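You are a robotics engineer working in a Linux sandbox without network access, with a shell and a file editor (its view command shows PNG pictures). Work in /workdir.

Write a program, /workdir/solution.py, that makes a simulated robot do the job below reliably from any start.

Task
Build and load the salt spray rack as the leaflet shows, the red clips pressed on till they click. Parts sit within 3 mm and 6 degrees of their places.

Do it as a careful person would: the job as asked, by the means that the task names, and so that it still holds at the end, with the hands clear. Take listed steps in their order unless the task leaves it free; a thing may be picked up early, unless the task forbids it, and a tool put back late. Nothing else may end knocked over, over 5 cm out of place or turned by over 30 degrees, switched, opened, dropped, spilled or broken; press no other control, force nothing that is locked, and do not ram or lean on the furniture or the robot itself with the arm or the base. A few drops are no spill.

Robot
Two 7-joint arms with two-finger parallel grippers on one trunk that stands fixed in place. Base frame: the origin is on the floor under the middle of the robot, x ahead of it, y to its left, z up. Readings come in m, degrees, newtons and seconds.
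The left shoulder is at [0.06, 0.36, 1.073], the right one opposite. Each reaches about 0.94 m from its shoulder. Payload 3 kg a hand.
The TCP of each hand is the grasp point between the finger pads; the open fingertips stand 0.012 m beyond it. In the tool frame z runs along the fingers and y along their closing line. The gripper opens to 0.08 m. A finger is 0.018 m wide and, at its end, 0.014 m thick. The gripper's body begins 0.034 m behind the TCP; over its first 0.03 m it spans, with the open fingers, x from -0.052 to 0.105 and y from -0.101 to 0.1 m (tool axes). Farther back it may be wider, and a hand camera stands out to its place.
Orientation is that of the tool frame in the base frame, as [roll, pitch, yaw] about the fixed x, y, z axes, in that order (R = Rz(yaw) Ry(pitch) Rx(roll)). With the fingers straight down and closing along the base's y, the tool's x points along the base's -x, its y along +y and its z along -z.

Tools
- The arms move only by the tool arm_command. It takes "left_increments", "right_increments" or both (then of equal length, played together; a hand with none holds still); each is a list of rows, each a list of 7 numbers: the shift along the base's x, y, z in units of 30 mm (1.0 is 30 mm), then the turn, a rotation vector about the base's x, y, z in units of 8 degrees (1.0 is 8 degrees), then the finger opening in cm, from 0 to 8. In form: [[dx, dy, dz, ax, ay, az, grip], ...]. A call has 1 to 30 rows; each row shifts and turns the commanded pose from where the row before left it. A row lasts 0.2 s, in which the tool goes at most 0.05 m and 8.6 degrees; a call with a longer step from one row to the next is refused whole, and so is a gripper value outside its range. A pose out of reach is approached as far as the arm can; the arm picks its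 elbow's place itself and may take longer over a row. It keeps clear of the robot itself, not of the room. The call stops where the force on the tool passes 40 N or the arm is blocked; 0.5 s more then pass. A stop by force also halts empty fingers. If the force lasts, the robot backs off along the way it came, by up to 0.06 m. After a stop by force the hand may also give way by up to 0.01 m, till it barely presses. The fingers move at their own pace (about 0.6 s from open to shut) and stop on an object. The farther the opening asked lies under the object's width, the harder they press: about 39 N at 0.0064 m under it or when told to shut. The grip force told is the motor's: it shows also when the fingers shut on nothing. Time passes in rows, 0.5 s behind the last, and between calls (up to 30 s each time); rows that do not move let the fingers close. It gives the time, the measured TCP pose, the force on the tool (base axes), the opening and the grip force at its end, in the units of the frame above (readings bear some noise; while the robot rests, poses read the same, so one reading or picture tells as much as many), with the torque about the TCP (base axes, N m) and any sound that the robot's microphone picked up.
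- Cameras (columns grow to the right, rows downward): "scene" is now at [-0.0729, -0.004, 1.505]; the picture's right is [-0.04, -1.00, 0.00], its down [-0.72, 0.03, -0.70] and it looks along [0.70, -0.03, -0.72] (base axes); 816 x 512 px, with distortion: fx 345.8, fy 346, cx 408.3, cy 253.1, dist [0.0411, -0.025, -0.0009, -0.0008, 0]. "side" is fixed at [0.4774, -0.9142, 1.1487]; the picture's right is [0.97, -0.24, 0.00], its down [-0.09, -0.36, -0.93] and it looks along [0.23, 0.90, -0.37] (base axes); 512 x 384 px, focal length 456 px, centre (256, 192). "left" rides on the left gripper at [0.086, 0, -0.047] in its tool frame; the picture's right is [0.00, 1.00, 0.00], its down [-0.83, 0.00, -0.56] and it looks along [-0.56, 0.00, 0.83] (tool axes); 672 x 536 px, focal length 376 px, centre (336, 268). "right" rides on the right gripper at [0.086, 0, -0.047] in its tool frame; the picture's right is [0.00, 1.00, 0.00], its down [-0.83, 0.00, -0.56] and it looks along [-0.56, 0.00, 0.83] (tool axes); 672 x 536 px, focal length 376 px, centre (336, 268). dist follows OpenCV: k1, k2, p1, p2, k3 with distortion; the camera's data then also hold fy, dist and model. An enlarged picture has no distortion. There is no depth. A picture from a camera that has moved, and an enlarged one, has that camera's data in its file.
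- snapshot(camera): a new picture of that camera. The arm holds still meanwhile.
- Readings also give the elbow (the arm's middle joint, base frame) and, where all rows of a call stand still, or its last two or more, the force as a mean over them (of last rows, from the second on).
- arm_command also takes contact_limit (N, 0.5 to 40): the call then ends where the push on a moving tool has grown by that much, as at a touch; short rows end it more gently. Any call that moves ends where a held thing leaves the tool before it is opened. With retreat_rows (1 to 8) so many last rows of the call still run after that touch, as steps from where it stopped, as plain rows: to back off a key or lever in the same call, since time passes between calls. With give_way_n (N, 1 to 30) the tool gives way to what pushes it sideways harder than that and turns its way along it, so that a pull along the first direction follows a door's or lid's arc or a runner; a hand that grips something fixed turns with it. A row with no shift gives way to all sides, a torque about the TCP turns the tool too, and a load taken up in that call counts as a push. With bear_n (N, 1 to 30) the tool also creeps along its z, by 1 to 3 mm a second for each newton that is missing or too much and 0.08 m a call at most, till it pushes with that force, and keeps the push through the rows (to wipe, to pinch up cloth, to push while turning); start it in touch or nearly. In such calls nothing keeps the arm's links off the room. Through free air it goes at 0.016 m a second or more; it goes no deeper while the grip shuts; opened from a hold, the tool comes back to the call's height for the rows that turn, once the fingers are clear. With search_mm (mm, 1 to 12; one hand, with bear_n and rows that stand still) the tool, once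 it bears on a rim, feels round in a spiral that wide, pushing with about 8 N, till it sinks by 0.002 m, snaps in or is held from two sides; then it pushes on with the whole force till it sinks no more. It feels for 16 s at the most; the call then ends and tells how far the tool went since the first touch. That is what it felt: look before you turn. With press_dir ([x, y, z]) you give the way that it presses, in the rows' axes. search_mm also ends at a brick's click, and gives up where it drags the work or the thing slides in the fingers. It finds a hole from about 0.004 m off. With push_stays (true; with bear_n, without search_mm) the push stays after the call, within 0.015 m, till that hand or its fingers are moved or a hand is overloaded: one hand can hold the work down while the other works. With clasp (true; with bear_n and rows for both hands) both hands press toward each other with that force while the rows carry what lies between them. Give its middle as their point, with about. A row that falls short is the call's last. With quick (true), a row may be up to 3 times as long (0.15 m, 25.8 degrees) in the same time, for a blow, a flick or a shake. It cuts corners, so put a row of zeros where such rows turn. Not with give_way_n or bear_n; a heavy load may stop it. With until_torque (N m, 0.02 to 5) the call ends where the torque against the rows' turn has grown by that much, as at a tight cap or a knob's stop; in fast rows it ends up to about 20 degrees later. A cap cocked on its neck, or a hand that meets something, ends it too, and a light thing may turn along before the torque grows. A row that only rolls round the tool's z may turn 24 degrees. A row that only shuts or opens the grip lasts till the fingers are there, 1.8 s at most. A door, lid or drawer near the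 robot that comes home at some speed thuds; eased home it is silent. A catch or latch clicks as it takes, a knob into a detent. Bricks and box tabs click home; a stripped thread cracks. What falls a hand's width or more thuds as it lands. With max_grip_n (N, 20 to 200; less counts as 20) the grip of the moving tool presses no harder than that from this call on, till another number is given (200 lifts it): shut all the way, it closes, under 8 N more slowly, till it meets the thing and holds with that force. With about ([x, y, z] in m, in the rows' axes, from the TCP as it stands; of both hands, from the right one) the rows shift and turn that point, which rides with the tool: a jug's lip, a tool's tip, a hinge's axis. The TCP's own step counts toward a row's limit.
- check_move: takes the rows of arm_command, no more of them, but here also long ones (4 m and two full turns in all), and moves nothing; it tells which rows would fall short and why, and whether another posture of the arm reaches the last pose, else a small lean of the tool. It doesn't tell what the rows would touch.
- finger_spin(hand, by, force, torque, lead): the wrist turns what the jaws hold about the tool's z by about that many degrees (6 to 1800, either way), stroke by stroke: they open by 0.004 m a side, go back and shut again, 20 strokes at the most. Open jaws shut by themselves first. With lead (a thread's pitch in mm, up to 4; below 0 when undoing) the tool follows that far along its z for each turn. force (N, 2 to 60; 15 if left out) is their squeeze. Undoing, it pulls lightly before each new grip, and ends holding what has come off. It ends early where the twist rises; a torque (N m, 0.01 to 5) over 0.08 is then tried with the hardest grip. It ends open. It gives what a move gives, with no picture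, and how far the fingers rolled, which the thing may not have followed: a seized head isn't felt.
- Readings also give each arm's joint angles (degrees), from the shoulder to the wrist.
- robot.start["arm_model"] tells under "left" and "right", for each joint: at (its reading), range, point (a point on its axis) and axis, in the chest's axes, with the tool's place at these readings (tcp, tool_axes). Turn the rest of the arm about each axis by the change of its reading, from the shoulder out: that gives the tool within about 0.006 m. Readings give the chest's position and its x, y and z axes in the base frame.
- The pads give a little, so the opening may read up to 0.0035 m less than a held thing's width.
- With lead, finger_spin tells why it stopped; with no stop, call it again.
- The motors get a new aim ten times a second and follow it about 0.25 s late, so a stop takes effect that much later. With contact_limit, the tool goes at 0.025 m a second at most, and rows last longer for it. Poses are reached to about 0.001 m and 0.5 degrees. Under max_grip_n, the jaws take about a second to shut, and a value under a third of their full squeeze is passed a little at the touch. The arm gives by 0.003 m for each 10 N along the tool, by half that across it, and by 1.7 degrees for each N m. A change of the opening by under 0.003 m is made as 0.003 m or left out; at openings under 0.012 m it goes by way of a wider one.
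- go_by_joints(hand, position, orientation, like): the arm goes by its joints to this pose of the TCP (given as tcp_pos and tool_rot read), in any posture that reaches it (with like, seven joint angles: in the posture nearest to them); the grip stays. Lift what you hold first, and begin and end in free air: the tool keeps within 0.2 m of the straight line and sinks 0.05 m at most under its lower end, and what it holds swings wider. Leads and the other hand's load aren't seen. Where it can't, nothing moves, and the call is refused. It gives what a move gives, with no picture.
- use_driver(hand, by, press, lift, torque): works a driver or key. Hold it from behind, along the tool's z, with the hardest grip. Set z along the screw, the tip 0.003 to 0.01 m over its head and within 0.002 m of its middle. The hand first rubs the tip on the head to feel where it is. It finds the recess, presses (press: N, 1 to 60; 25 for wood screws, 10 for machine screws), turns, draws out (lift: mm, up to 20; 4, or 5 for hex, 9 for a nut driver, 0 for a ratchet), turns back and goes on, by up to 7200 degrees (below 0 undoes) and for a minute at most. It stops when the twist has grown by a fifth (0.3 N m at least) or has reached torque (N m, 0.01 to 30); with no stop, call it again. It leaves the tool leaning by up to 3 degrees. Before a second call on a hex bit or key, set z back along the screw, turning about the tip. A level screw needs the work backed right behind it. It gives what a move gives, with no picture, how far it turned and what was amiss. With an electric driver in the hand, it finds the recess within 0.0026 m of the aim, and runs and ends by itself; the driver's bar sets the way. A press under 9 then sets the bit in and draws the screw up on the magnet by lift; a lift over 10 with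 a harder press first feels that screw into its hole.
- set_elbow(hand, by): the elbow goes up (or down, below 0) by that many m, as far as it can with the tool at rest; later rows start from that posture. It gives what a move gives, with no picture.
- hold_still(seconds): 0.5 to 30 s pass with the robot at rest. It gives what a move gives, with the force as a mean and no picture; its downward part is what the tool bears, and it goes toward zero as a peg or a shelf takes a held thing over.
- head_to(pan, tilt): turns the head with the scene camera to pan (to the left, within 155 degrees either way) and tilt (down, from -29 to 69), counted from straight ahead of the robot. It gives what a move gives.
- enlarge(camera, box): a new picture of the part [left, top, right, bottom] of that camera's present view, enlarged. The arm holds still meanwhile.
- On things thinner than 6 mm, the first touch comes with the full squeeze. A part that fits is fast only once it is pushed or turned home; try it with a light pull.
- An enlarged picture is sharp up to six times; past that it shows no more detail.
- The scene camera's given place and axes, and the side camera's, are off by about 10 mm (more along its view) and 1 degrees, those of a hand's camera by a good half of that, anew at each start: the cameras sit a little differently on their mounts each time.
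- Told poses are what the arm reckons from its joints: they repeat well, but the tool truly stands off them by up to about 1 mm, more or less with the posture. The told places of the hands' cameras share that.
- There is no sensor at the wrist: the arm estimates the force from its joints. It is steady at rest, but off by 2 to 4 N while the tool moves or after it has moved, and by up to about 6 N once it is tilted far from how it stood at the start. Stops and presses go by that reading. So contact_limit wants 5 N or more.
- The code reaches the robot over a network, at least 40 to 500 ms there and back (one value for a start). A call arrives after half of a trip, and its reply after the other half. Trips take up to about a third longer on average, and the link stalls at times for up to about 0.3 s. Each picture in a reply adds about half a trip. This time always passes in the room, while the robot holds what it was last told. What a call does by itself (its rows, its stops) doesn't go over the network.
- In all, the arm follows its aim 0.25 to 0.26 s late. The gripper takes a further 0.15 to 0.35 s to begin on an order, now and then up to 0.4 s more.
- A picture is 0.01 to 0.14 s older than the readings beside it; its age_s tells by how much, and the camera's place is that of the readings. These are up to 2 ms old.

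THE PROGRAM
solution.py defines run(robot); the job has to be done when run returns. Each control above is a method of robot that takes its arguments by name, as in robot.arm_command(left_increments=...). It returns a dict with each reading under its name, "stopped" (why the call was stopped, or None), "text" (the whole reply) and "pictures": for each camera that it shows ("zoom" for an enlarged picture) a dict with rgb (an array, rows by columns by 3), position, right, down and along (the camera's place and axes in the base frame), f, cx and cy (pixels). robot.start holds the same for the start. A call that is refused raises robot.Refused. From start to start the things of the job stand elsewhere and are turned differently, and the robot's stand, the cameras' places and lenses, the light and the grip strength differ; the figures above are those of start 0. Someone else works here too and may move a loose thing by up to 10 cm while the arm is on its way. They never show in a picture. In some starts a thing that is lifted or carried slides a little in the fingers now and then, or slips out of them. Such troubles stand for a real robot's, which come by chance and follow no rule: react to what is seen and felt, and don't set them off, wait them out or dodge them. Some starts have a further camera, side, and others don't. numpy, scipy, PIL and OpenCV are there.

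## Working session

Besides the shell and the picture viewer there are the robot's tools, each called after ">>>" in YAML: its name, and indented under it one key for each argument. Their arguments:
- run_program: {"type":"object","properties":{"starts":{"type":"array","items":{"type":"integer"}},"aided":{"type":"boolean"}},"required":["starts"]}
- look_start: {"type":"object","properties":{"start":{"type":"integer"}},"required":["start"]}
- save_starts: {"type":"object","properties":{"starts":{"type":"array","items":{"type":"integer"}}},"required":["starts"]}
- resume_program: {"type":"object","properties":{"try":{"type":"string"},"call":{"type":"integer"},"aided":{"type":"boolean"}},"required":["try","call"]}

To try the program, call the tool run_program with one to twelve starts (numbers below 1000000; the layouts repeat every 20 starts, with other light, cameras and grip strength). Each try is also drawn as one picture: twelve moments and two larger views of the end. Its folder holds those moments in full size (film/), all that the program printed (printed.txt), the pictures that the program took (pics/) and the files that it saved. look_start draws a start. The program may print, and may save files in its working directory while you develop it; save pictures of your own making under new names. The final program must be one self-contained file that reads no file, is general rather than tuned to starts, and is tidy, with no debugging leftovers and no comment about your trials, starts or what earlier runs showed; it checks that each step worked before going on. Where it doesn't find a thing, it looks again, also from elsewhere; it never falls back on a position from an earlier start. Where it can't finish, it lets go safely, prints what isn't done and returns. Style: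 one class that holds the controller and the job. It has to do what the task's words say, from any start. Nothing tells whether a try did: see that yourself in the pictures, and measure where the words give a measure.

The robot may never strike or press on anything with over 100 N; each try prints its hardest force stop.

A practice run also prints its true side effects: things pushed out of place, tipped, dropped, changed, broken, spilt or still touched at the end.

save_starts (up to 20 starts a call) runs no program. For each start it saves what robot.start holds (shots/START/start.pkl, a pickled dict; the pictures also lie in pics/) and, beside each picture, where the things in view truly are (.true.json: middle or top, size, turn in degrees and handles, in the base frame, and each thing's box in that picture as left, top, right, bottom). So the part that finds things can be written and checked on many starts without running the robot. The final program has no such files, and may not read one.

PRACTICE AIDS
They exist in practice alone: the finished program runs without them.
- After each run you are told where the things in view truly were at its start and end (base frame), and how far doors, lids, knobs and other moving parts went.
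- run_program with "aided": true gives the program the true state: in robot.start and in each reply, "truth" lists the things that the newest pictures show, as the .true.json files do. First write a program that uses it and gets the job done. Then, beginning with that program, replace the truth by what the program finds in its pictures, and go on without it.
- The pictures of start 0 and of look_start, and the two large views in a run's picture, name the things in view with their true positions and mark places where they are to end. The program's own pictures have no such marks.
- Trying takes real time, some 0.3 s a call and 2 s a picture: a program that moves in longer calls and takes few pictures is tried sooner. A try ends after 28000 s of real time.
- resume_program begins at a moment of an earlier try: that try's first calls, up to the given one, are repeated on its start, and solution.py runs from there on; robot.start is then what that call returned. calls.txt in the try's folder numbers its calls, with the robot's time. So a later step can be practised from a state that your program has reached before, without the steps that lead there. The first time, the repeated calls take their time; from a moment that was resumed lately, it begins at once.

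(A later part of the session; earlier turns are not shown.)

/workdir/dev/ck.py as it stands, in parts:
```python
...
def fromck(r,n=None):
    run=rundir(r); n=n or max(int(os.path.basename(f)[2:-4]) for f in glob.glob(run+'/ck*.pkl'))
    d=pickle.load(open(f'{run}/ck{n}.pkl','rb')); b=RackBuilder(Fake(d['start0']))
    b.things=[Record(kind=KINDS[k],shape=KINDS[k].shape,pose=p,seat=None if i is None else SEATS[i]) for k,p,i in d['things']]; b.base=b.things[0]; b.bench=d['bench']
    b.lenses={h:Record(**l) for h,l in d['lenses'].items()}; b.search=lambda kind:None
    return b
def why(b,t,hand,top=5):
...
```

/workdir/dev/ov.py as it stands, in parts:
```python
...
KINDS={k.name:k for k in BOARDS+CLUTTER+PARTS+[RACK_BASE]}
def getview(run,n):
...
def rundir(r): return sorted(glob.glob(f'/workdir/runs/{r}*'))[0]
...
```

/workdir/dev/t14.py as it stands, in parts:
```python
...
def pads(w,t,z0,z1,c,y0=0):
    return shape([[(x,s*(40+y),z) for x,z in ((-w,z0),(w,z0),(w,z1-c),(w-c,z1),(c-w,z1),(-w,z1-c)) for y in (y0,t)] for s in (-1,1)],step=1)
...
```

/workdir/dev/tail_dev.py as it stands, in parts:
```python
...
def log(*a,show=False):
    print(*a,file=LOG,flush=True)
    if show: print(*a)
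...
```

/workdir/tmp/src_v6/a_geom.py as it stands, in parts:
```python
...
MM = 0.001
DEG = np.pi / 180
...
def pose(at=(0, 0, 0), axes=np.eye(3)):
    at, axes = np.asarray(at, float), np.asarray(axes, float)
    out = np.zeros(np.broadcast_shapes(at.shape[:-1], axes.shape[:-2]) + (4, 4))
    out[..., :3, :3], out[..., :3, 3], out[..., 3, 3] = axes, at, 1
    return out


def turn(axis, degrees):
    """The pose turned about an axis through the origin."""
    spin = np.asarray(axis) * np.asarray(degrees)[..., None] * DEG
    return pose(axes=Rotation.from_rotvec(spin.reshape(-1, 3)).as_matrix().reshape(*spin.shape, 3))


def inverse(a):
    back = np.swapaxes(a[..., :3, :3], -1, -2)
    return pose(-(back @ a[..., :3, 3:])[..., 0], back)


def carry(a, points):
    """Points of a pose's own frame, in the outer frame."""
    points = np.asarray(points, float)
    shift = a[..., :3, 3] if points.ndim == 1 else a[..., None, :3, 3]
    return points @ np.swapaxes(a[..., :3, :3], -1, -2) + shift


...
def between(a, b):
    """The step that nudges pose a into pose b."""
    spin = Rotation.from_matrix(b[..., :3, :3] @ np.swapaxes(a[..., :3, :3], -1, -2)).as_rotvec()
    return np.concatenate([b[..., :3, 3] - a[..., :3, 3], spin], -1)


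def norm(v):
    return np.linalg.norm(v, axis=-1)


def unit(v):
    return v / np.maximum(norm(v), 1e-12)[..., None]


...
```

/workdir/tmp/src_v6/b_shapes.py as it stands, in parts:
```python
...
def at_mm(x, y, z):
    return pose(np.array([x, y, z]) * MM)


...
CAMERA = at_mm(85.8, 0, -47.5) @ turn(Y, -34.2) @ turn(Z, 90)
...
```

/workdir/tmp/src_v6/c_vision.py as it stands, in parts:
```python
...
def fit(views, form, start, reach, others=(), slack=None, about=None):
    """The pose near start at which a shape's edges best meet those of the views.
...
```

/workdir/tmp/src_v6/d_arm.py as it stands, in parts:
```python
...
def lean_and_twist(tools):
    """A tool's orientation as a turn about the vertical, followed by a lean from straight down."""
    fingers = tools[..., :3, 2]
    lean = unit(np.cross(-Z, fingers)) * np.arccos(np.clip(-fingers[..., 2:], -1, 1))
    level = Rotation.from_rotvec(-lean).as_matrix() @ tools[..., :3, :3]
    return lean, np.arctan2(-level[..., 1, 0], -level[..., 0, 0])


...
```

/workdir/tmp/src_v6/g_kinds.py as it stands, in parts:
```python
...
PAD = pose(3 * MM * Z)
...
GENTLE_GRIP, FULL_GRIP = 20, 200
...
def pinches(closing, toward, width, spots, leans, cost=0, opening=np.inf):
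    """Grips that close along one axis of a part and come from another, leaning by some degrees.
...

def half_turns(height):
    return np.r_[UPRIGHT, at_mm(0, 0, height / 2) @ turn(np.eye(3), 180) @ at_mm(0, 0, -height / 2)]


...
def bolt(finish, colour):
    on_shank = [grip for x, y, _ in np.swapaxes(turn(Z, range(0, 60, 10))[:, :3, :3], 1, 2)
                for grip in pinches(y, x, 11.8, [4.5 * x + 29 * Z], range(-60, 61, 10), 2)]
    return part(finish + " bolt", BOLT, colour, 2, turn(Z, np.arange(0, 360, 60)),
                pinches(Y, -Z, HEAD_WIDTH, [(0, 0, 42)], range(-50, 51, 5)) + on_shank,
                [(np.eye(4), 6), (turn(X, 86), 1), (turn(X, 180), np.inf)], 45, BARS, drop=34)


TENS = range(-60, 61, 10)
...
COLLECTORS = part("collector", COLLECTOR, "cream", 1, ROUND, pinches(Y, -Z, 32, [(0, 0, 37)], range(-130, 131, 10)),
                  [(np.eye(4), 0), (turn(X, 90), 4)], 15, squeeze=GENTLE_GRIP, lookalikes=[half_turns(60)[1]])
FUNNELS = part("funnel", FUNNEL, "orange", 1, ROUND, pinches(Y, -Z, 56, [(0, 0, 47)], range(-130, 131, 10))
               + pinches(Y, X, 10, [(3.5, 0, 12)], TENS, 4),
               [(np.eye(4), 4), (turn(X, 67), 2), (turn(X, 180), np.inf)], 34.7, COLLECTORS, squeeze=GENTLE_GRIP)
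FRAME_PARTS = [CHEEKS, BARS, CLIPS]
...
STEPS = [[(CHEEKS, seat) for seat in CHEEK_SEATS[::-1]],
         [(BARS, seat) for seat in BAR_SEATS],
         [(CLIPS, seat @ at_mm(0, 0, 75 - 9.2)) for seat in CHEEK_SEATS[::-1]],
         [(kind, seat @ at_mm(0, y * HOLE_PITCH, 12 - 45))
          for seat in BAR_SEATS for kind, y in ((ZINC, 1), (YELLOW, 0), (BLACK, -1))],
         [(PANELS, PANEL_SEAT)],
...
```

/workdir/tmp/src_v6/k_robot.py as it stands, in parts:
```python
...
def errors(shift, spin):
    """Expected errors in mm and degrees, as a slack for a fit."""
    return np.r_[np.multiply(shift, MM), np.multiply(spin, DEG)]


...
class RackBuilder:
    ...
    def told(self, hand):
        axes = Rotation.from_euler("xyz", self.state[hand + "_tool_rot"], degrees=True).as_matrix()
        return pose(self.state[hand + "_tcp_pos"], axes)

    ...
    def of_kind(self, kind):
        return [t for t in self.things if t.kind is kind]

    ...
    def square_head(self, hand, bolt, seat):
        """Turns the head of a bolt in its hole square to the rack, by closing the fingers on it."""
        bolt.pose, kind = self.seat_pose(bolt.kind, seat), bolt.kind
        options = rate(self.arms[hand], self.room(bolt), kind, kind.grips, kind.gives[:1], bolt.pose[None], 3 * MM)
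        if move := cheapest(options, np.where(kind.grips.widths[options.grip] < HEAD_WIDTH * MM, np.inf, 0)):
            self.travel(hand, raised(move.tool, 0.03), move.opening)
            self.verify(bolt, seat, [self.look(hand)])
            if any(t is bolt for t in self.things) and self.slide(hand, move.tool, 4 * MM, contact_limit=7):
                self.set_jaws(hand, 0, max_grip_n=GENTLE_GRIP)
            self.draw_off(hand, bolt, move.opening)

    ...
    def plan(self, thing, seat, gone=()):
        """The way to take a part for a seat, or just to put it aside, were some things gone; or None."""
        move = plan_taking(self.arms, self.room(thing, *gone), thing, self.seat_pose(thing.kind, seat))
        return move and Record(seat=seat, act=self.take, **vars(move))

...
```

```bash
cd /workdir; python - <<'E'
p='src/g_kinds.py'; s=open(p).read()
def rep(a,b):
    global s
    assert s.count(a)==1,a
    s=s.replace(a,b)
rep('''def half_turns(height):''','''def askew(grips, height, angle, cost):
    """Some grips across a rim at a height, with the closing line out of the rim's plane."""
    return [(at_mm(0, 0, height) @ turn(X, side * angle) @ at_mm(0, 0, -height) @ tool, width, cost, opening)
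            for tool, width, _, opening in grips for side in (-1, 1)]


def half_turns(height):''')
rep('''               + pinches(Y, X, 10, [(3.5, 0, 12)], TENS, 4),
               [(np.eye(4), 4), (turn(X, 67), 2), (turn(X, 180), np.inf)], 34.7, COLLECTORS, squeeze=GENTLE_GRIP)''',
'''               + askew(pinches(Y, X, 56, [(9, 0, 57)], TENS), 57, 20, 6) + pinches(Y, X, 10, [(3.5, 0, 12)], TENS, 4),
               [(np.eye(4), 4), (turn(X, 67), 2), (turn(X, 180), np.inf)], 34.7, COLLECTORS, squeeze=GENTLE_GRIP,
               gives=(0, -5, 5))''')
open(p,'w').write(s)
p='src/k_robot.py'; s=open(p).read()
rep("kind.gives[:1], bolt.pose[None], 3 * MM)","kind.gives[:1], bolt.pose[None], 5 * MM)")
open(p,'w').write(s)
E
python dev/build.py tail_dev; cd dev; cat > t33.py <<'E'
from ck import *
import re,time
def cks(r):
    L=open(rundir(r)+'/log.txt').read().split('\n'); out=[]
    for a,b in zip(L,L[1:]):
        if a.startswith('CHECKPOINT'): n=int(a.split()[1])
        if re.match(r'(DRAG|TAKE) \w+ funnel',b): out.append(n)
    return out
for r in ('025_start114','022_start94','019_start61','018_start41','025_start97','025_start118'):
  for n in cks(r)[:1]:
    b=fromck(r,n)
    if not b.of_kind(FUNNELS): continue
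    t=b.of_kind(FUNNELS)[0]; print(r,n,np.round(t.pose[:3,3],3),np.round(t.pose[:3,2],2))
    why(b,t,'right',3); t0=time.time()
    m=b.plan(t,STEPS[-1][0][1]); print('  plan',m and (m.hand,round(m.cost,1),m.grip,m.give,m.lift,m.opening,round(norm(lean_and_twist(m.tool)[0])/DEG)),round(time.time()-t0,1))
E
OMP_NUM_THREADS=1 python t33.py
```

```text
025_start114 325 [ 0.885 -0.28   0.744] [0.24 0.89 0.39]
 right funnel at [ 0.885 -0.28   0.744] up [-0.46 -0.8   0.39]: lean ok 1623 reach ok 389  own ok 196
  need 4.5 op 68 give 5 grip at [-2. -1. 57.] lean 18 strain 1.3 spare 114
  need 4.9 op 64 give 0 grip at [-1. -1. 57.] lean 18 strain 3.7 spare 119
  need 6.6 op 64 give 5 grip at [-0.  0. 57.] lean 27 strain 1.7 spare 107
  finite 2 5 [13.9 20.9  inf  inf  inf]
  plan ('right', np.float64(32.0), np.int64(42), np.int64(0), np.float64(0.004898812883113856), np.float64(0.064), 18) 4.2
022_start94 317 [ 0.885 -0.282  0.745] [0.24 0.89 0.39]
 right funnel at [ 0.885 -0.282  0.745] up [0.   0.92 0.39]: lean ok 1623 reach ok 387  own ok 193
  need 2.1 op 64 give 5 grip at [ 1.  2. 57.] lean 18 strain 1.3 spare 114
  need 2.3 op 64 give 5 grip at [ 0. -0. 57.] lean 27 strain 1.7 spare 106
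  need 5.3 op 64 give 0 grip at [ 0.  1. 57.] lean 18 strain 3.7 spare 118
  finite 2 6 [11.8 12.8  inf  inf  inf]
  plan ('right', np.float64(29.8), np.int64(44), np.int64(5), np.float64(0.0021367875110448126), np.float64(0.064), 18) 4.2
019_start61 336 [ 0.89  -0.324  0.745] [ 0.52 -0.76  0.39]
 right funnel at [ 0.89  -0.324  0.745] up [ 0.46 -0.8   0.39]: lean ok 1623 reach ok 308  own ok 178
  need -8.4 op 68 give 5 grip at [ 1. -1. 57.] lean 20 strain 4.1 spare 109
  need -7.1 op 64 give -5 grip at [ 0.  0. 57.] lean 27 strain 2.1 spare 99
  need -5.9 op 68 give -5 grip at [ 1. -1. 57.] lean 26 strain 0.5 spare 90
  finite 13 29 [5.3 5.3 7.5 7.6 8.6]
  plan ('right', np.float64(18.1), np.int64(22), np.int64(5), np.float64(0.0014505630786784901), np.float64(0.068), 25) 3.9
018_start41 320 [ 0.888 -0.323  0.745] [ 0.53 -0.75  0.39]
 right funnel at [ 0.888 -0.323  0.745] up [0.3  0.87 0.39]: lean ok 1640 reach ok 313  own ok 187
  need -10.0 op 64 give 0 grip at [ 0.  1. 57.] lean 20 strain 2.9 spare 108
  need -5.7 op 68 give 5 grip at [ 0.  1. 57.] lean 23 strain 1.4 spare 102
  need -5.2 op 68 give -5 grip at [-1.  2. 57.] lean 22 strain 3.1 spare 109
  finite 19 33 [6.5 6.5 6.6 7.  7.9]
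  plan ('right', np.float64(19.3), np.int64(22), np.int64(-5), np.float64(0.0014362406171163017), np.float64(0.068), 24) 4.3
025_start97 268 [ 0.86  -0.123  0.748] [-0.  0.  1.]
 right funnel at [ 0.86  -0.123  0.748] up [ 0. -0.  1.]: lean ok 1800 reach ok 560  own ok 459
  need -49.2 op 64 give -5 grip at [-0. -0. 59.] lean 30 strain 2.7 spare 153
  need -46.3 op 64 give 0 grip at [ 0.  0. 59.] lean 30 strain 2.1 spare 157
  need -46.3 op 64 give 0 grip at [ 0.  0. 59.] lean 30 strain 1.9 spare 148
  finite 325 379 [0.3 0.3 0.3 0.3 0.5]
  plan ('right', np.float64(0.9), np.int64(11), np.int64(0), np.float64(0.0), np.float64(0.064), 20) 0.4
025_start118 340 [ 0.937 -0.308  0.739] [-0.  0.  1.]
 right funnel at [ 0.937 -0.308  0.739] up [ 0. -0.  1.]: lean ok 1800 reach ok 302  own ok 248
  need -46.2 op 64 give 0 grip at [ 0.  0. 59.] lean 30 strain 1.4 spare 110
  need -46.2 op 64 give 0 grip at [-0.  0. 60.] lean 40 strain 1.7 spare 79
  need -46.2 op 64 give 0 grip at [ 0.  0. 59.] lean 30 strain 2.0 spare 111
  finite 94 153 [2.1 2.1 2.2 2.6 2.6]
  plan ('right', np.float64(2.9), np.int64(10), np.int64(0), np.float64(0.0), np.float64(0.064), 30) 0.4
```

```bash
cd /workdir; sed -i 's/TENS), 57, 20, 6)/TENS), 57, 25, 6)/' src/g_kinds.py; python dev/build.py tail_dev; cd dev; OMP_NUM_THREADS=1 python t33.py | head -14; echo '{"resume":"/workdir/runs/025_start114/ck325.pkl","force":true}' > ../tmp/cfg.json
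```

```text
025_start114 325 [ 0.885 -0.28   0.744] [0.24 0.89 0.39]
 right funnel at [ 0.885 -0.28   0.744] up [-0.46 -0.8   0.39]: lean ok 1639 reach ok 395  own ok 211
  need -1.6 op 64 give 5 grip at [-2. -1. 57.] lean 17 strain 1.6 spare 116
  need 2.6 op 68 give 0 grip at [-2. -1. 57.] lean 20 strain 0.7 spare 109
  need 3.1 op 64 give 0 grip at [ 0.  0. 57.] lean 27 strain 0.6 spare 100
  finite 4 9 [10.1 10.3 10.4 19.7  inf]
  plan ('right', np.float64(28.1), np.int64(44), np.int64(0), np.float64(0.0026379306556355226), np.float64(0.068), 20) 4.4
022_start94 317 [ 0.885 -0.282  0.745] [0.24 0.89 0.39]
 right funnel at [ 0.885 -0.282  0.745] up [0.   0.92 0.39]: lean ok 1639 reach ok 394  own ok 209
  need -3.4 op 64 give 5 grip at [ 0. -0. 57.] lean 27 strain 1.6 spare 106
  need -1.3 op 64 give 5 grip at [ 1.  2. 57.] lean 17 strain 1.6 spare 116
  need 0.1 op 64 give -5 grip at [ 0.  1. 57.] lean 31 strain 2.5 spare 106
  finite 6 12 [10.2 10.4 10.5 10.7 12.1]
  plan ('right', np.float64(28.2), np.int64(44), np.int64(0), np.float64(0.0029876131657123545), np.float64(0.068), 20) 4.5
```

>>> resume_program:
  try: "025_start114"
  call: 325

```text
start 114: the program ran to its end; ended at 982 s after 36 calls; force stops 0; side effects: none; picture: runs/026_start114/film.png
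truly, at the start (base frame, m): rack cheek middle [0.677, 0.426, 0.785], turned -85.0 degrees; hanger bar middle [0.794, 0.351, 0.764], turned -85.0 degrees; rack cheek middle [0.683, 0.362, 0.785], turned -85.0 degrees; hanger bar middle [0.935, 0.327, 0.746], turned 75.0 degrees; zinc sample bolt middle [0.815, -0.273, 0.774], turned 66.0 degrees; zinc sample bolt middle [0.685, -0.311, 0.774], turned -16.0 degrees; passivated sample bolt middle [0.672, -0.149, 0.774], turned -8.0 degrees; passivated sample bolt middle [0.715, -0.14, 0.774], turned -90.0 degrees; oxide sample bolt middle [0.732, -0.244, 0.774], turned 93.0 degrees; oxide sample bolt middle [0.593, -0.081, 0.766], turned -93.0 degrees; fog collector middle [0.761, -0.114, 0.778], turned 2.0 degrees; fog funnel middle [0.893, -0.252, 0.757], turned 176.0 degrees; reference panel middle [0.785, -0.278, 0.783], turned -90.0 degrees; locking clip middle [0.608, 0.275, 0.752], turned -175.0 degrees; locking clip middle [0.635, 0.177, 0.748], turned 91.0 degrees; frame board middle [0.75, 0.347, 0.751], turned -85.0 degrees
truly, at the end (base frame, m): rack cheek middle [0.818, -0.035, 0.791], turned -90.0 degrees; hanger bar middle [0.843, 0.05, 0.822], turned 90.0 degrees; rack cheek middle [0.818, 0.135, 0.791], turned -90.0 degrees; hanger bar middle [0.791, 0.049, 0.822], turned 90.0 degrees; zinc sample bolt middle [0.843, 0.1, 0.81], turned -90.0 degrees; zinc sample bolt middle [0.791, 0.1, 0.81], turned 30.0 degrees; passivated sample bolt middle [0.843, 0.05, 0.81], turned 30.0 degrees; passivated sample bolt middle [0.791, 0.05, 0.81], turned -149.0 degrees; oxide sample bolt middle [0.843, 0.0, 0.81], turned 150.0 degrees; oxide sample bolt middle [0.791, -0.001, 0.81], turned 150.0 degrees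; fog collector middle [0.73, 0.121, 0.784], turned 3.0 degrees; fog funnel middle [0.731, 0.121, 0.811], turned 165.0 degrees; reference panel middle [0.736, -0.005, 0.79], turned -90.0 degrees; locking clip middle [0.818, 0.135, 0.83], turned 90.0 degrees; locking clip middle [0.818, -0.035, 0.83], turned -90.0 degrees
seated 15 of 15, calls 361, sim 982 s, real 136 s
```

```bash
cd /workdir; grep -v "^  #" runs/026_start114/log.txt | cut -c1-200; grep "max_grip" runs/026_start114/log.txt | cut -c1-200; echo '{"resume":"/workdir/runs/025_start118/ck301.pkl","force":true}' > tmp/cfg.json
```

```text
CHECKPOINT 325
TAKE right funnel cost 28.1 lean 20 give 0 lift 2.6 open 68 at [ 0.896 -0.23   0.774]
   confirm funnel share 0.83 moved [-0.2  1.2  0.7] [-0.2 -0.1 -1.2]
   held funnel share 0.85 moved [-0.1 -0.2  0.2] [ 0.3 -0.9 -0.6]
PUT  park cost 12.0 lean 6 give 0 lift 0.0 open 64 at [ 0.766 -0.39   0.773]
   held funnel share 0.86 moved [ 0.3 -0.   0.2] [ 0.  -0.4 -0.1]
CHECKPOINT 336
TAKE right funnel cost 2.0 lean 28 give 0 lift 0.0 open 64 at [ 0.761 -0.389  0.769]
   confirm funnel share 0.93 moved [-0.1  0.3  0.3] [ 0.   1.6 -0.2]
   held funnel share 0.90 moved [ 0.3 -0.1  0.6] [-0.1 -1.1 -0.2]
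PUT  seat cost 1.5 lean 42 give 0 lift 0.0 open 64 at [0.727 0.121 0.84 ]
   held funnel share 0.89 moved [-0.3 -0.1  0.1] [-0.3  0.7  0.1]
   base base share 0.85 moved [ 0.2 -0.2  0.1] [ 0. -0. -0.]
   host collector share 0.00 moved [0. 0. 0.] [0. 0. 0.]
   inserted short 1.3 miss [-0.5 -0.7 -1.3] [ 0.   0.3 -0.1]
   base base share 0.88 moved [-0.2 -0.1 -0.3] [-0. -0. -0.]
   sits funnel share 0.90 moved [1.5 0.8 1.6] [ -2.1  -1.2 120.1]
CHECKPOINT 350
   base base share 0.81 moved [ 1.1 -1.   1. ] [ 0. -0.  0.]
   sits funnel share 0.81 moved [0.9 0.4 1.6] [-0.2 -0.1 -1.3]
   sits panel share 0.85 moved [2.1 0.1 1.3] [ 0.4  2.6 -0.2]
   sits collector share 0.88 moved [0.8 0.8 2.6] [-0.2  1.1  1. ]
   sits yellow bolt share 0.79 moved [ 0.2  0.4 -0.7] [-0.  -0.2 -0.7]
   sits yellow bolt share 0.76 moved [ 0.1 -0.  -0.1] [ 0.  -0.1  0.5]
   sits black bolt share 0.75 moved [ 0.3 -0.3 -0. ] [ 0.5  0.1 -0. ]
   sits black bolt share 0.77 moved [ 0.3  0.1 -0.6] [ 0.1 -0.7 -0.2]
   sits zinc bolt share 0.74 moved [0.4 0.1 0.4] [ 0.5  0.4 -1. ]
   sits zinc bolt share 0.69 moved [ 0.1  0.3 -0.2] [-0.8 -0.5  1.4]
seated 15 of 15, calls 361, sim 982 s, real 136 s
  #329 890s arm_c r n=1 {'max_grip_n': 20} pos [0.8959, -0.2301, 0.7743] F [0.4, 0.5, -2.1] op 0.054 gf 21.0 j [9, 74, 1, 49, -10, 38, -24] |   
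  #340 923s arm_c r n=1 {'max_grip_n': 20} pos [0.7623, -0.3892, 0.77] F [0.7, 0.7, -1.3] op 0.0538 gf 17.5 j [-1, 48, 0, 106, 14, 0, -14] |   
```

>>> resume_program:
  try: "025_start118"
  call: 301

```text
start 118: the program ran to its end; ended at 967 s after 77 calls; force stops 0; side effects: none; picture: runs/027_start118/film.png
truly, at the start (base frame, m): rack cheek middle [0.695, 0.25, 0.785], turned -90.0 degrees; hanger bar middle [0.787, 0.147, 0.764], turned 101.0 degrees; rack cheek middle [0.695, 0.185, 0.785], turned -90.0 degrees; hanger bar middle [0.898, 0.139, 0.751], turned 90.0 degrees; zinc sample bolt middle [0.852, -0.505, 0.766], turned -22.0 degrees; zinc sample bolt middle [0.688, -0.491, 0.766], turned -2.0 degrees; passivated sample bolt middle [0.631, -0.268, 0.774], turned 37.0 degrees; passivated sample bolt middle [0.767, -0.232, 0.759], turned -180.0 degrees; oxide sample bolt middle [0.725, -0.322, 0.774], turned -29.0 degrees; oxide sample bolt middle [0.851, -0.418, 0.774], turned 46.0 degrees; fog collector middle [0.785, -0.29, 0.778], turned -90.0 degrees; fog funnel middle [0.937, -0.308, 0.771], turned 27.0 degrees; reference panel middle [0.785, -0.428, 0.783], turned -90.0 degrees; locking clip middle [0.789, 0.315, 0.748], turned -127.0 degrees; locking clip middle [0.621, 0.065, 0.754], turned 180.0 degrees; specimen board middle [0.75, -0.36, 0.756], turned -90.0 degrees
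truly, at the end (base frame, m): rack cheek middle [0.817, -0.015, 0.791], turned -90.0 degrees; hanger bar middle [0.791, -0.101, 0.822], turned 90.0 degrees; rack cheek middle [0.817, -0.185, 0.791], turned -90.0 degrees; hanger bar middle [0.843, -0.1, 0.822], turned -90.0 degrees; zinc sample bolt middle [0.844, -0.049, 0.81], turned -31.0 degrees; zinc sample bolt middle [0.791, -0.051, 0.81], turned -89.0 degrees; passivated sample bolt middle [0.844, -0.1, 0.81], turned -150.0 degrees; passivated sample bolt middle [0.791, -0.101, 0.81], turned 149.0 degrees; oxide sample bolt middle [0.843, -0.151, 0.81], turned -149.0 degrees; oxide sample bolt middle [0.791, -0.151, 0.81], turned -30.0 degrees; fog collector middle [0.729, -0.03, 0.784], turned 120.0 degrees; fog funnel middle [0.729, -0.03, 0.81], turned 60.0 degrees; reference panel middle [0.735, -0.155, 0.79], turned -90.0 degrees; locking clip middle [0.817, -0.185, 0.83], turned 90.0 degrees; locking clip middle [0.817, -0.015, 0.83], turned 90.0 degrees
SETBACK #314 the yellow bolt did not go in
seated 15 of 15, calls 378, sim 967 s, real 279 s
```

```bash
cd /workdir; awk '/CHECKPOINT 301/,/TAKE right panel/' runs/027_start118/log.txt | cut -c1-220 | head -70; echo '{}' > tmp/cfg.json
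```

```text
CHECKPOINT 301
TAKE right yellow bolt cost 13.0 lean 46 give 0 lift 0.0 open 20 at [ 0.716 -0.544  0.758]
  #302 796s arm_c r n=21  pos [0.7159, -0.5445, 0.7868] F [1.3, 0.3, 3.7] op 0.0202 gf 0.0 j [-48, 65, 33, 72, 11, 70, 58] |   
  #303 look r off [-0.4  0.5 -0.2] [-0.1  0.  -0. ]
   confirm yellow bolt share 0.82 moved [0.6 0.5 0.1] [-0.5 -0.4  1. ]
  #304 799s arm_c r n=8 {'contact_limit': 7} pos [0.7168, -0.5447, 0.7579] F [1.4, 0.5, 2.9] op 0.0202 gf 0.0 j [-46, 69, 32, 69, 10, 70, 56] |   
  #305 800s arm_c r n=1 {'max_grip_n': 200} pos [0.7168, -0.5447, 0.758] F [1.6, 0.5, 3.2] op 0.0107 gf 39.0 j [-46, 69, 32, 69, 10, 70, 56] |   
  #306 803s arm_c r n=10  pos [0.7166, -0.5448, 0.8079] F [1.2, 1.0, 2.2] op 0.0107 gf 39.1 j [-48, 63, 33, 73, 12, 72, 57] |   
  #307 look r off [-0.7  1.   0.1] [-0.   0.1  0. ]
   held yellow bolt share 0.83 moved [-0.1 -2.8 -5.2] [-0.2  0.1 -0.9]
PUT  seat cost 7.7 lean 40 give 0 lift 31.5 open 29 at [ 0.778 -0.093  0.845]
  #308 809s arm_c r n=23  pos [0.7789, -0.0935, 0.8699] F [-1.4, -0.8, 0.9] op 0.0107 gf 39.1 j [30, 46, -8, 87, -52, 34, 96] |   
  #309 look r off [-0.7  0.8  0.1] [-0.1  0.  -0. ]
   held yellow bolt share 0.79 moved [-0.  -0.1 -0. ] [ 0.2  0.  -0.2]
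   base base share 0.81 moved [-0.6  0.7 -0.2] [-0.1  0.   0. ]
   host bar share 0.94 moved [0.  0.3 0. ] [-0.  -0.5 -0. ]
  #310 811s arm_c r n=6  pos [0.7778, -0.0921, 0.8619] F [-0.7, -2.5, 1.5] op 0.0107 gf 38.8 j [31, 47, -9, 87, -53, 34, 97] |   
  #311 812s arm_c r n=8 {'contact_limit': 10} pos [0.7783, -0.0913, 0.8602] F [-0.4, -2.2, 1.6] op 0.0107 gf 38.8 j [31, 47, -9, 87, -53, 34, 98] | stopped in row 5 (right hand): the force on the tool changed by as much 
   inserted short 15.8 miss [ -0.2  -0.8 -15.8] [ 0.1  0.5 -0.2]
  #312 814s arm_c r n=8 {'contact_limit': 10} pos [0.778, -0.0913, 0.8603] F [-0.6, -1.8, 1.7] op 0.0107 gf 38.3 j [31, 47, -9, 87, -53, 34, 97] | stopped in row 4 (right hand): the force on the tool changed by as much a
   inserted short 15.9 miss [  0.5   0.  -15.9] [ 0.  -0.  -0.2]
  #313 831s arm_c r n=2 {'bear_n': 9, 'search_mm': 4, 'press_dir': [0.009508270845405845, 0.0017819806574680174, -0.9999532075704678]} pos [0.779, -0.0915, 0.86] F [-2.2, -0.5, 7.2] op 0.0107 gf 38.8 j [32, 47, -10, 86, 
   inserted short 15.6 miss [ -0.9  -0.6 -15.6] [0.1 0.2 0.4]
  #314 833s arm_c r n=6  pos [0.7785, -0.0935, 0.8789] F [-0.2, -0.7, 0.2] op 0.0107 gf 38.9 j [31, 45, -9, 88, -51, 35, 95] |   
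SETBACK #314 the yellow bolt did not go in
  #315 834s arm_c r n=5  pos [0.7788, -0.0937, 0.9091] F [-1.5, -0.6, 0.0] op 0.0107 gf 39.1 j [31, 42, -8, 88, -49, 37, 92] |   
PUT  seat cost 7.1 lean 40 give 0 lift 30.9 open 29 at [ 0.777 -0.107  0.844]
  #316 839s arm_c r n=18  pos [0.7773, -0.1074, 0.8699] F [-0.5, -0.6, 1.7] op 0.0107 gf 38.6 j [-3, 48, 19, 97, -53, -2, 27] |   
  #317 look r off [-0.5  0.8  0. ] [-0.   0.1  0. ]
   held yellow bolt share 0.76 moved [ 0.1 -0.2  0.1] [-1.  -0.9 -0.4]
   base base share 0.81 moved [-0.1 -0.5  0.6] [-0.   0.1 -0. ]
   host bar share 0.94 moved [ 0.3 -0.2  0. ] [-0.1 -0.3  0. ]
  #318 841s arm_c r n=5  pos [0.7781, -0.1087, 0.8625] F [-0.1, -1.3, 2.4] op 0.0107 gf 39.1 j [-6, 50, 22, 96, -52, -1, 24] |   
  #319 842s arm_c r n=9 {'contact_limit': 10} pos [0.7777, -0.1078, 0.8611] F [-0.1, -0.7, 2.7] op 0.0107 gf 39.1 j [-5, 50, 22, 96, -52, -1, 25] | stopped in row 5 (right hand): the force on the tool changed by as much 
   inserted short 16.7 miss [  0.3  -0.7 -16.7] [ 0.1  0.1 -0.1]
  #320 844s arm_c r n=8 {'contact_limit': 10} pos [0.7777, -0.1083, 0.861] F [-0.4, -0.7, 2.8] op 0.0107 gf 39.0 j [-5, 50, 22, 96, -52, -1, 25] | stopped in row 4 (right hand): the force on the tool changed by as much a
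   inserted short 16.6 miss [  0.1   0.5 -16.6] [ 0.1  0.1 -0.1]
  #321 853s arm_c r n=2 {'bear_n': 9, 'search_mm': 4, 'press_dir': [0.008866228916647371, 0.00043354476275167276, -0.9999606002356978]} pos [0.7823, -0.1065, 0.8439] F [0.7, -1.6, 3.5] op 0.0107 gf 39.3 j [-3, 52, 19, 94
   inserted short -0.5 miss [-4.3 -2.   0.5] [-0.4  0.7 -0.1]
  #322 854s arm_c r n=1  pos [0.7822, -0.1064, 0.8439] F [-0.1, -1.3, 2.9] op 0.0286 gf 0.0 j [-3, 52, 19, 94, -51, -4, 24] |   
  #323 856s arm_c r n=6  pos [0.7817, -0.1069, 0.897] F [0.4, -0.6, 3.3] op 0.0287 gf 0.0 j [-9, 47, 26, 98, -49, 1, 21] |   
  #324 859s arm_c r n=14  pos [0.792, -0.1009, 0.872] F [0.2, 1.0, -0.4] op 0.0257 gf 0.1 j [-6, 61, 41, 66, -37, 61, -26] |   
  #325 look r off [-0.3  0.8 -0.2] [-0.  -0.  -0.1]
   sits yellow bolt share 0.82 moved [ 0.6 -0.8 -0. ] [0.4 0.1 0.4]
  #326 862s arm_c r n=9 {'contact_limit': 7} pos [0.7914, -0.1011, 0.8421] F [0.4, -0.2, 1.8] op 0.0257 gf 0.1 j [-6, 64, 40, 66, -38, 58, -26] |   
  #327 863s arm_c r n=1 {'max_grip_n': 20} pos [0.7915, -0.1012, 0.8422] F [0.5, -0.3, 2.0] op 0.0173 gf 17.8 j [-6, 64, 40, 66, -38, 58, -26] |   
  #328 865s arm_c r n=1  pos [0.7915, -0.1012, 0.8422] F [0.5, -0.2, 1.9] op 0.0262 gf 0.0 j [-6, 64, 40, 66, -38, 58, -26] |   
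  #329 866s arm_c r n=4  pos [0.7907, -0.1006, 0.8724] F [-0.1, -0.2, 1.5] op 0.0262 gf 0.3 j [-6, 61, 41, 67, -37, 60, -26] |   
  #330 look r off [-0.3  1.  -0.4] [-0. -0.  0.]
   base base share 0.89 moved [ 0.5  0.5 -0.5] [ 0. -0. -0.]
   sits yellow bolt share 0.84 moved [ 0.1 -0.7 -0. ] [ 0.9 -0.  -0.3]
CHECKPOINT 330
TAKE right panel cost 0.3 lean 20 give 0 lift 0.0 open 58 at [ 0.784 -0.428  0.808]
```

```bash
cd /workdir/dev; cat ov.py; grep -H "^   held" ../runs/01[6-9]_*/log.txt ../runs/02[1-7]_*/log.txt | python -c "
import sys,re,numpy as np
for l in sys.stdin:
    m=re.match(r'.*runs/(.*)/log.txt:\s+held (.*) share ([\d.]+) moved \[(.*?)\] \[(.*?)\]',l)
    d=np.array(m[4].split(),float); a=np.array(m[5].split(),float)
    if np.linalg.norm(d)>2.5: print(m[1],m[2],m[3],d,a)
"; OMP_NUM_THREADS=1 python ov.py 027_start118 307 309
```

```text
"""ov.py RUN n1 n2 ... : overlays of logged views"""
from off import *
KINDS={k.name:k for k in BOARDS+CLUTTER+PARTS+[RACK_BASE]}
def getview(run,n):
    while not os.path.exists(f"{run}/v{n}.pkl"): n+=1
    d=pickle.load(open(f'{run}/v{n}.pkl','rb')); rgb=cv2.imread(f'{run}/v{n}.png')[...,::-1].copy()
    v=make_view(dict(d['pic'],rgb=rgb),Record(**d['lenses'][d['hand']])); v.raw=rgb
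    v.fingers=[Record(shape=FINGER,pose=p) for p in d['fingers']]
    things=[Record(kind=KINDS[k],shape=KINDS[k].shape,pose=p,seat=s) for k,p,s in d['things']]
    fits=[]
    if os.path.exists(f'{run}/v{n}.fits'):
        with open(f'{run}/v{n}.fits','rb') as f:
            while True:
                try: fits.append(pickle.load(f))
                except EOFError: break
    return v,d,things,fits
def rundir(r): return sorted(glob.glob(f'/workdir/runs/{r}*'))[0]
if __name__=='__main__':
    run=rundir(sys.argv[1]); ims=[]
    for n in sys.argv[2:]:
        v,d,things,fits=getview(run,int(n))
        im=draw(S,v,[(KINDS[k].shape,p) for w,k,p in fits if w!='base'] if fits else [(t.shape,t.pose) for t in things if not t.kind.fixture])
        cv2.putText(im,n+' '+' '.join(w for w,_,_ in fits),(5,20),0,0.7,(0,255,255),2); ims.append(im)
    tile(ims,3 if len(ims)>4 else 2,'/workdir/tmp/a.png',0.75 if len(ims)>4 else 1)
016_start24 clip 0.91 [ 0.7 -2.4  1. ] [-0.1 -0.   0.2]
017_start31 bar 0.70 [ 5.4 -1.6  0.8] [ 0.4 -0.9  2.2]
017_start31 bar 0.77 [-1.3 -8.7  6.8] [-4.   0.6 -1.8]
017_start31 bar 0.88 [-0.7 -1.1 -3.1] [ 0.2  0.2 -0.7]
017_start31 yellow bolt 0.86 [-2.8  1.9 -4.5] [0.7 0.5 0.1]
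018_start43 yellow bolt 0.90 [ 0.2  0.4 -3.4] [-0.  -0.7 -0.4]
018_start43 black bolt 0.81 [ 1.2  2.1 -5.7] [ 3.1 -1.7 -0.2]
018_start54 cheek 0.84 [ 3.6  0.4 -5.7] [ 0.8 -4.3 -0.4]
018_start56 bar 0.87 [ 0.4  0.5 -2.7] [ 2.4 -0.3 -0.2]
021_start65 black bolt 0.87 [ 0.8  0.7 -3. ] [ 0.5 -0.9 -0.2]
021_start65 black bolt 0.78 [ 0.6 -0.1 -7.4] [-0.1  0.4 -0.1]
021_start65 black bolt 0.87 [ 1.3 -1.5 -4.7] [ 0.6 -0.2  0.4]
021_start66 bar 0.92 [ 0.   0.3 -3.6] [ 0.4 -0.2  0.4]
021_start66 funnel 0.77 [ -0.8   2.5 -11.4] [7.  3.5 0.6]
021_start66 yellow bolt 0.74 [ 0.4 -3.5 -4.8] [ 3.7  0.4 -0.1]
021_start79 clip 0.61 [ 0.1 -0.2 -4.4] [-8.  -1.2  0.1]
021_start79 clip 0.75 [ 8.8 -0.1 -1.5] [ 0.1  3.2 -1.2]
021_start79 clip 0.80 [-0.3  0.4 -4.6] [1.4 0.6 0.2]
021_start79 collector 0.81 [ 1.4 -0.2  7. ] [-2.  -1.7 -0.1]
021_start79 collector 0.55 [5.2 8.9 1.4] [ 24.4 -13.9   1.3]
021_start79 collector 0.63 [ 4.7 -3.7 -4.7] [-1.1 -1.8 -0.4]
022_start86 panel 0.67 [-2.2  0.9 -8.2] [ 1.6  3.4 -0.1]
022_start86 panel 0.73 [ 4.  -0.9 -1.4] [-1.3 -6.9  0.2]
027_start118 yellow bolt 0.83 [-0.1 -2.8 -5.2] [-0.2  0.1 -0.9]
```

View /workdir/tmp/a.png

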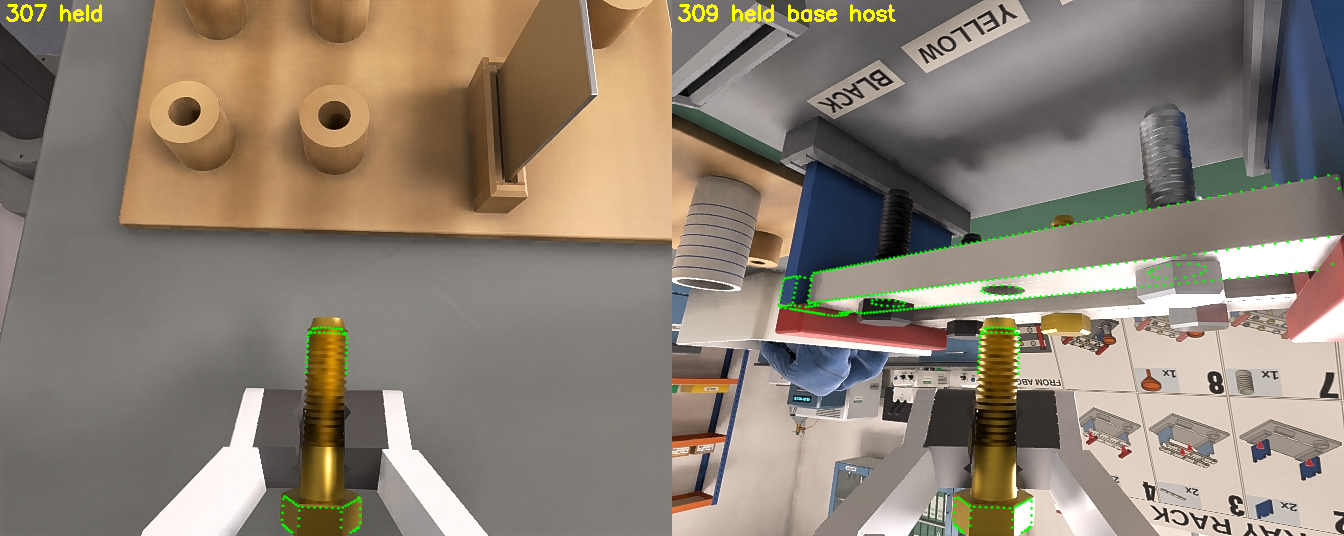

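```bash
cd /workdir/dev; cat > t34.py <<'E'
from ck import *
part=int(sys.argv[1])
runs=sorted(glob.glob('/workdir/runs/01[6-9]_*')+glob.glob('/workdir/runs/02[1-7]_*'))[part::2]
for run in runs:
    if not os.path.exists(run+'/log.txt'): continue
    L=open(run+'/log.txt').read().split('\n')
    for a,l in zip(L,L[1:]):
        if not l.startswith('   held'): continue
        import re
        m=re.match(r'\s+held (.*) share ([\d.]+) moved \[(.*?)\]',l); dd=norm(np.array(m[3].split(),float))
        if float(m[2])>0.74 and dd<2.5: continue
        n=int(a.split()[0][1:]); v,d,things,fits=getview(run,n); form=KINDS[m[1]].shape
        tool=v.told@inverse(CAMERA); before=d['held']; pads=tool@PAD
        held=min([t for t in things if t.kind.name==m[1] and t.seat is None] or things[:1],key=lambda t:0)
        others=[t for t in things if t.kind.fixture or t.seat is not None]
        w0,s0=fit([v],form,tool@before,3*MM,others,errors((0.2,0.2,0.2),(1,2,1)),pads)
        slips=[pose(a*k*6*MM) for a in (X,Z) for k in (-1,1,-2.2,2.2)]+list(turn(Y,[0,-10,10,-25,25]))
        F=[fit([v],form,pads@s@inverse(PAD)@before,5*MM,others,errors((2,0.3,2),(1,6,1)),pads) for s in slips]
        c=(form.low+form.high)/2; sight=unit(pads[:3,3]-v.camera[:3,3]); out=[]
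        for w,s in sorted(F,key=lambda f:-f[1]):
            dv=carry(w@inverse(tool@before),pads[:3,3])-pads[:3,3]
            o='%.2f d%.1f s%.1f r%.0f'%(s,norm(dv)*1000,dv@sight*1000,norm(between(tool@before,w)[3:])/DEG)
            if all(norm(dv-e)>0.0015 for _,e in out): out.append((o,dv))
        print(os.path.basename(run),n,m[1],'first %.2f |'%s0,' | '.join(o for o,_ in out[:3]),flush=True)
E
(OMP_NUM_THREADS=1 python t34.py 0 > ../tmp/o1.txt 2>&1 &  OMP_NUM_THREADS=1 python t34.py 1 > ../tmp/o2.txt 2>&1; wait); cat ../tmp/o1.txt ../tmp/o2.txt | sort
```

```text
016_start24 130 clip first 0.66 | 0.91 d2.7 s-1.6 r0 | 0.79 d2.9 s1.6 r6 | 0.78 d8.6 s4.0 r1
017_start20 273 zinc bolt first 0.52 | 0.61 d2.7 s0.9 r26 | 0.57 d6.5 s6.5 r2 | 0.55 d12.3 s10.3 r3
017_start31 108 bar first 0.50 | 0.78 d14.0 s9.5 r1 | 0.75 d14.0 s-6.9 r1 | 0.70 d5.5 s5.4 r2
017_start31 117 bar first 0.53 | 0.77 d9.4 s8.5 r4 | 0.73 d8.2 s-7.6 r2 | 0.66 d5.3 s5.3 r1
017_start31 127 bar first 0.58 | 0.88 d3.2 s1.1 r1 | 0.87 d2.6 s-0.4 r1 | 0.77 d3.3 s-2.4 r1
017_start31 249 yellow bolt first 0.72 | 0.86 d5.5 s5.3 r1 | 0.73 d3.0 s-3.0 r2 | 0.62 d5.7 s5.7 r19
017_start32 236 zinc bolt first 0.62 | 0.65 d0.6 s-0.5 r2 | 0.64 d8.2 s8.0 r1 | 0.60 d10.4 s-7.5 r2
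018_start43 224 yellow bolt first 0.64 | 0.90 d3.4 s2.0 r1 | 0.86 d3.5 s-2.8 r2 | 0.76 d4.4 s-4.2 r8
018_start43 259 black bolt first 0.65 | 0.81 d5.9 s5.9 r3 | 0.72 d4.1 s4.0 r13 | 0.71 d2.6 s2.6 r2
018_start43 261 black bolt first 0.58 | 0.64 d5.6 s0.4 r3 | 0.60 d0.8 s-0.1 r2 | 0.60 d6.7 s-6.7 r2
018_start54 191 cheek first 0.66 | 0.84 d6.2 s5.8 r4 | 0.83 d8.6 s7.0 r2 | 0.81 d4.0 s2.8 r2
018_start56 112 bar first 0.87 | 0.91 d1.0 s-0.6 r3 | 0.89 d2.3 s1.9 r1 | 0.79 d12.1 s6.7 r1
019_start78 161 clip first 0.57 | 0.68 d6.0 s5.9 r10 | 0.66 d2.8 s2.6 r5 | 0.61 d12.9 s10.6 r1
021_start65 350 black bolt first 0.62 | 0.87 d3.1 s2.0 r1 | 0.68 d1.5 s0.4 r18 | 0.67 d2.1 s-1.1 r7
021_start65 399 black bolt first 0.48 | 0.78 d7.5 s6.4 r0 | 0.70 d4.6 s1.7 r2 | 0.68 d4.5 s-1.2 r3
021_start65 438 black bolt first 0.74 | 0.87 d5.1 s4.9 r1 | 0.80 d1.6 s1.5 r1 | 0.74 d1.6 s-1.5 r1
021_start66 246 bar first 0.68 | 0.92 d3.6 s0.4 r1 | 0.77 d12.5 s-11.3 r0 | 0.60 d4.4 s3.7 r8
021_start66 696 funnel first 0.15 | 0.89 d10.8 s5.5 r0 | 0.77 d8.1 s3.4 r8 | 0.74 d6.1 s0.6 r11
021_start66 698 funnel first 0.38 | 0.49 d2.7 s1.6 r6 | 0.45 d3.0 s-2.8 r19 | 0.43 d3.3 s3.0 r28
021_start66 792 yellow bolt first 0.63 | 0.74 d6.4 s5.9 r4 | 0.73 d3.1 s0.3 r15 | 0.73 d10.2 s8.5 r2
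021_start77 150 clip first 0.60 | 0.62 d6.9 s-4.9 r3 | 0.62 d1.2 s0.8 r5 | 0.58 d3.8 s-3.8 r2
021_start77 153 clip first 0.62 | 0.68 d1.9 s-1.7 r5 | 0.62 d3.1 s1.0 r5 | 0.60 d0.5 s0.5 r0
021_start79 274 clip first 0.43 | 0.61 d3.4 s3.3 r8 | 0.52 d5.5 s3.8 r4 | 0.49 d3.6 s-2.5 r3
021_start79 276 clip first 0.57 | 0.75 d9.3 s9.1 r3 | 0.64 d4.0 s-2.6 r4 | 0.62 d5.4 s4.9 r29
021_start79 279 clip first 0.59 | 0.80 d4.8 s4.8 r2 | 0.71 d1.2 s-0.0 r1 | 0.64 d5.4 s4.3 r11
021_start79 484 collector first 0.59 | 0.81 d7.1 s-4.3 r3 | 0.81 d16.8 s7.2 r5 | 0.75 d14.1 s-7.3 r3
021_start79 487 collector first 0.04 | 0.55 d6.0 s4.9 r28 | 0.35 d3.3 s2.6 r17 | 0.33 d13.2 s11.7 r11
021_start79 491 collector first 0.47 | 0.73 d13.1 s4.1 r0 | 0.63 d7.3 s0.7 r2 | 0.60 d8.8 s-8.3 r2
022_start86 172 clip first 0.47 | 0.55 d4.0 s2.0 r7 | 0.54 d2.0 s2.0 r4 | 0.52 d6.3 s6.3 r4
022_start86 174 clip first 0.48 | 0.54 d0.9 s-0.8 r12 | 0.53 d1.8 s0.5 r31 | 0.51 d6.0 s-5.4 r4
022_start86 182 clip first 0.52 | 0.55 d15.6 s-14.0 r2 | 0.51 d5.0 s-5.0 r0 | 0.51 d1.2 s-1.1 r24
022_start86 190 clip first 0.54 | 0.57 d4.2 s-4.1 r2 | 0.54 d4.1 s-1.5 r5 | 0.53 d13.8 s-11.8 r2
022_start86 199 clip first 0.47 | 0.67 d0.8 s0.7 r10 | 0.50 d4.4 s1.6 r5 | 0.49 d2.9 s-1.8 r3
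022_start86 203 clip first 0.61 | 0.65 d1.6 s-1.0 r2 | 0.59 d3.7 s-0.9 r1 | 0.57 d1.8 s1.3 r2
022_start86 386 panel first 0.53 | 0.69 d11.0 s7.4 r5 | 0.67 d8.8 s4.3 r4 | 0.62 d4.9 s4.9 r2
022_start86 388 panel first 0.50 | 0.73 d0.6 s0.5 r7 | 0.62 d4.5 s1.8 r2 | 0.59 d5.4 s3.4 r1
027_start118 307 yellow bolt first 0.67 | 0.83 d5.9 s5.7 r1 | 0.73 d2.8 s2.5 r2 | 0.67 d0.0 s-0.0 r1
```

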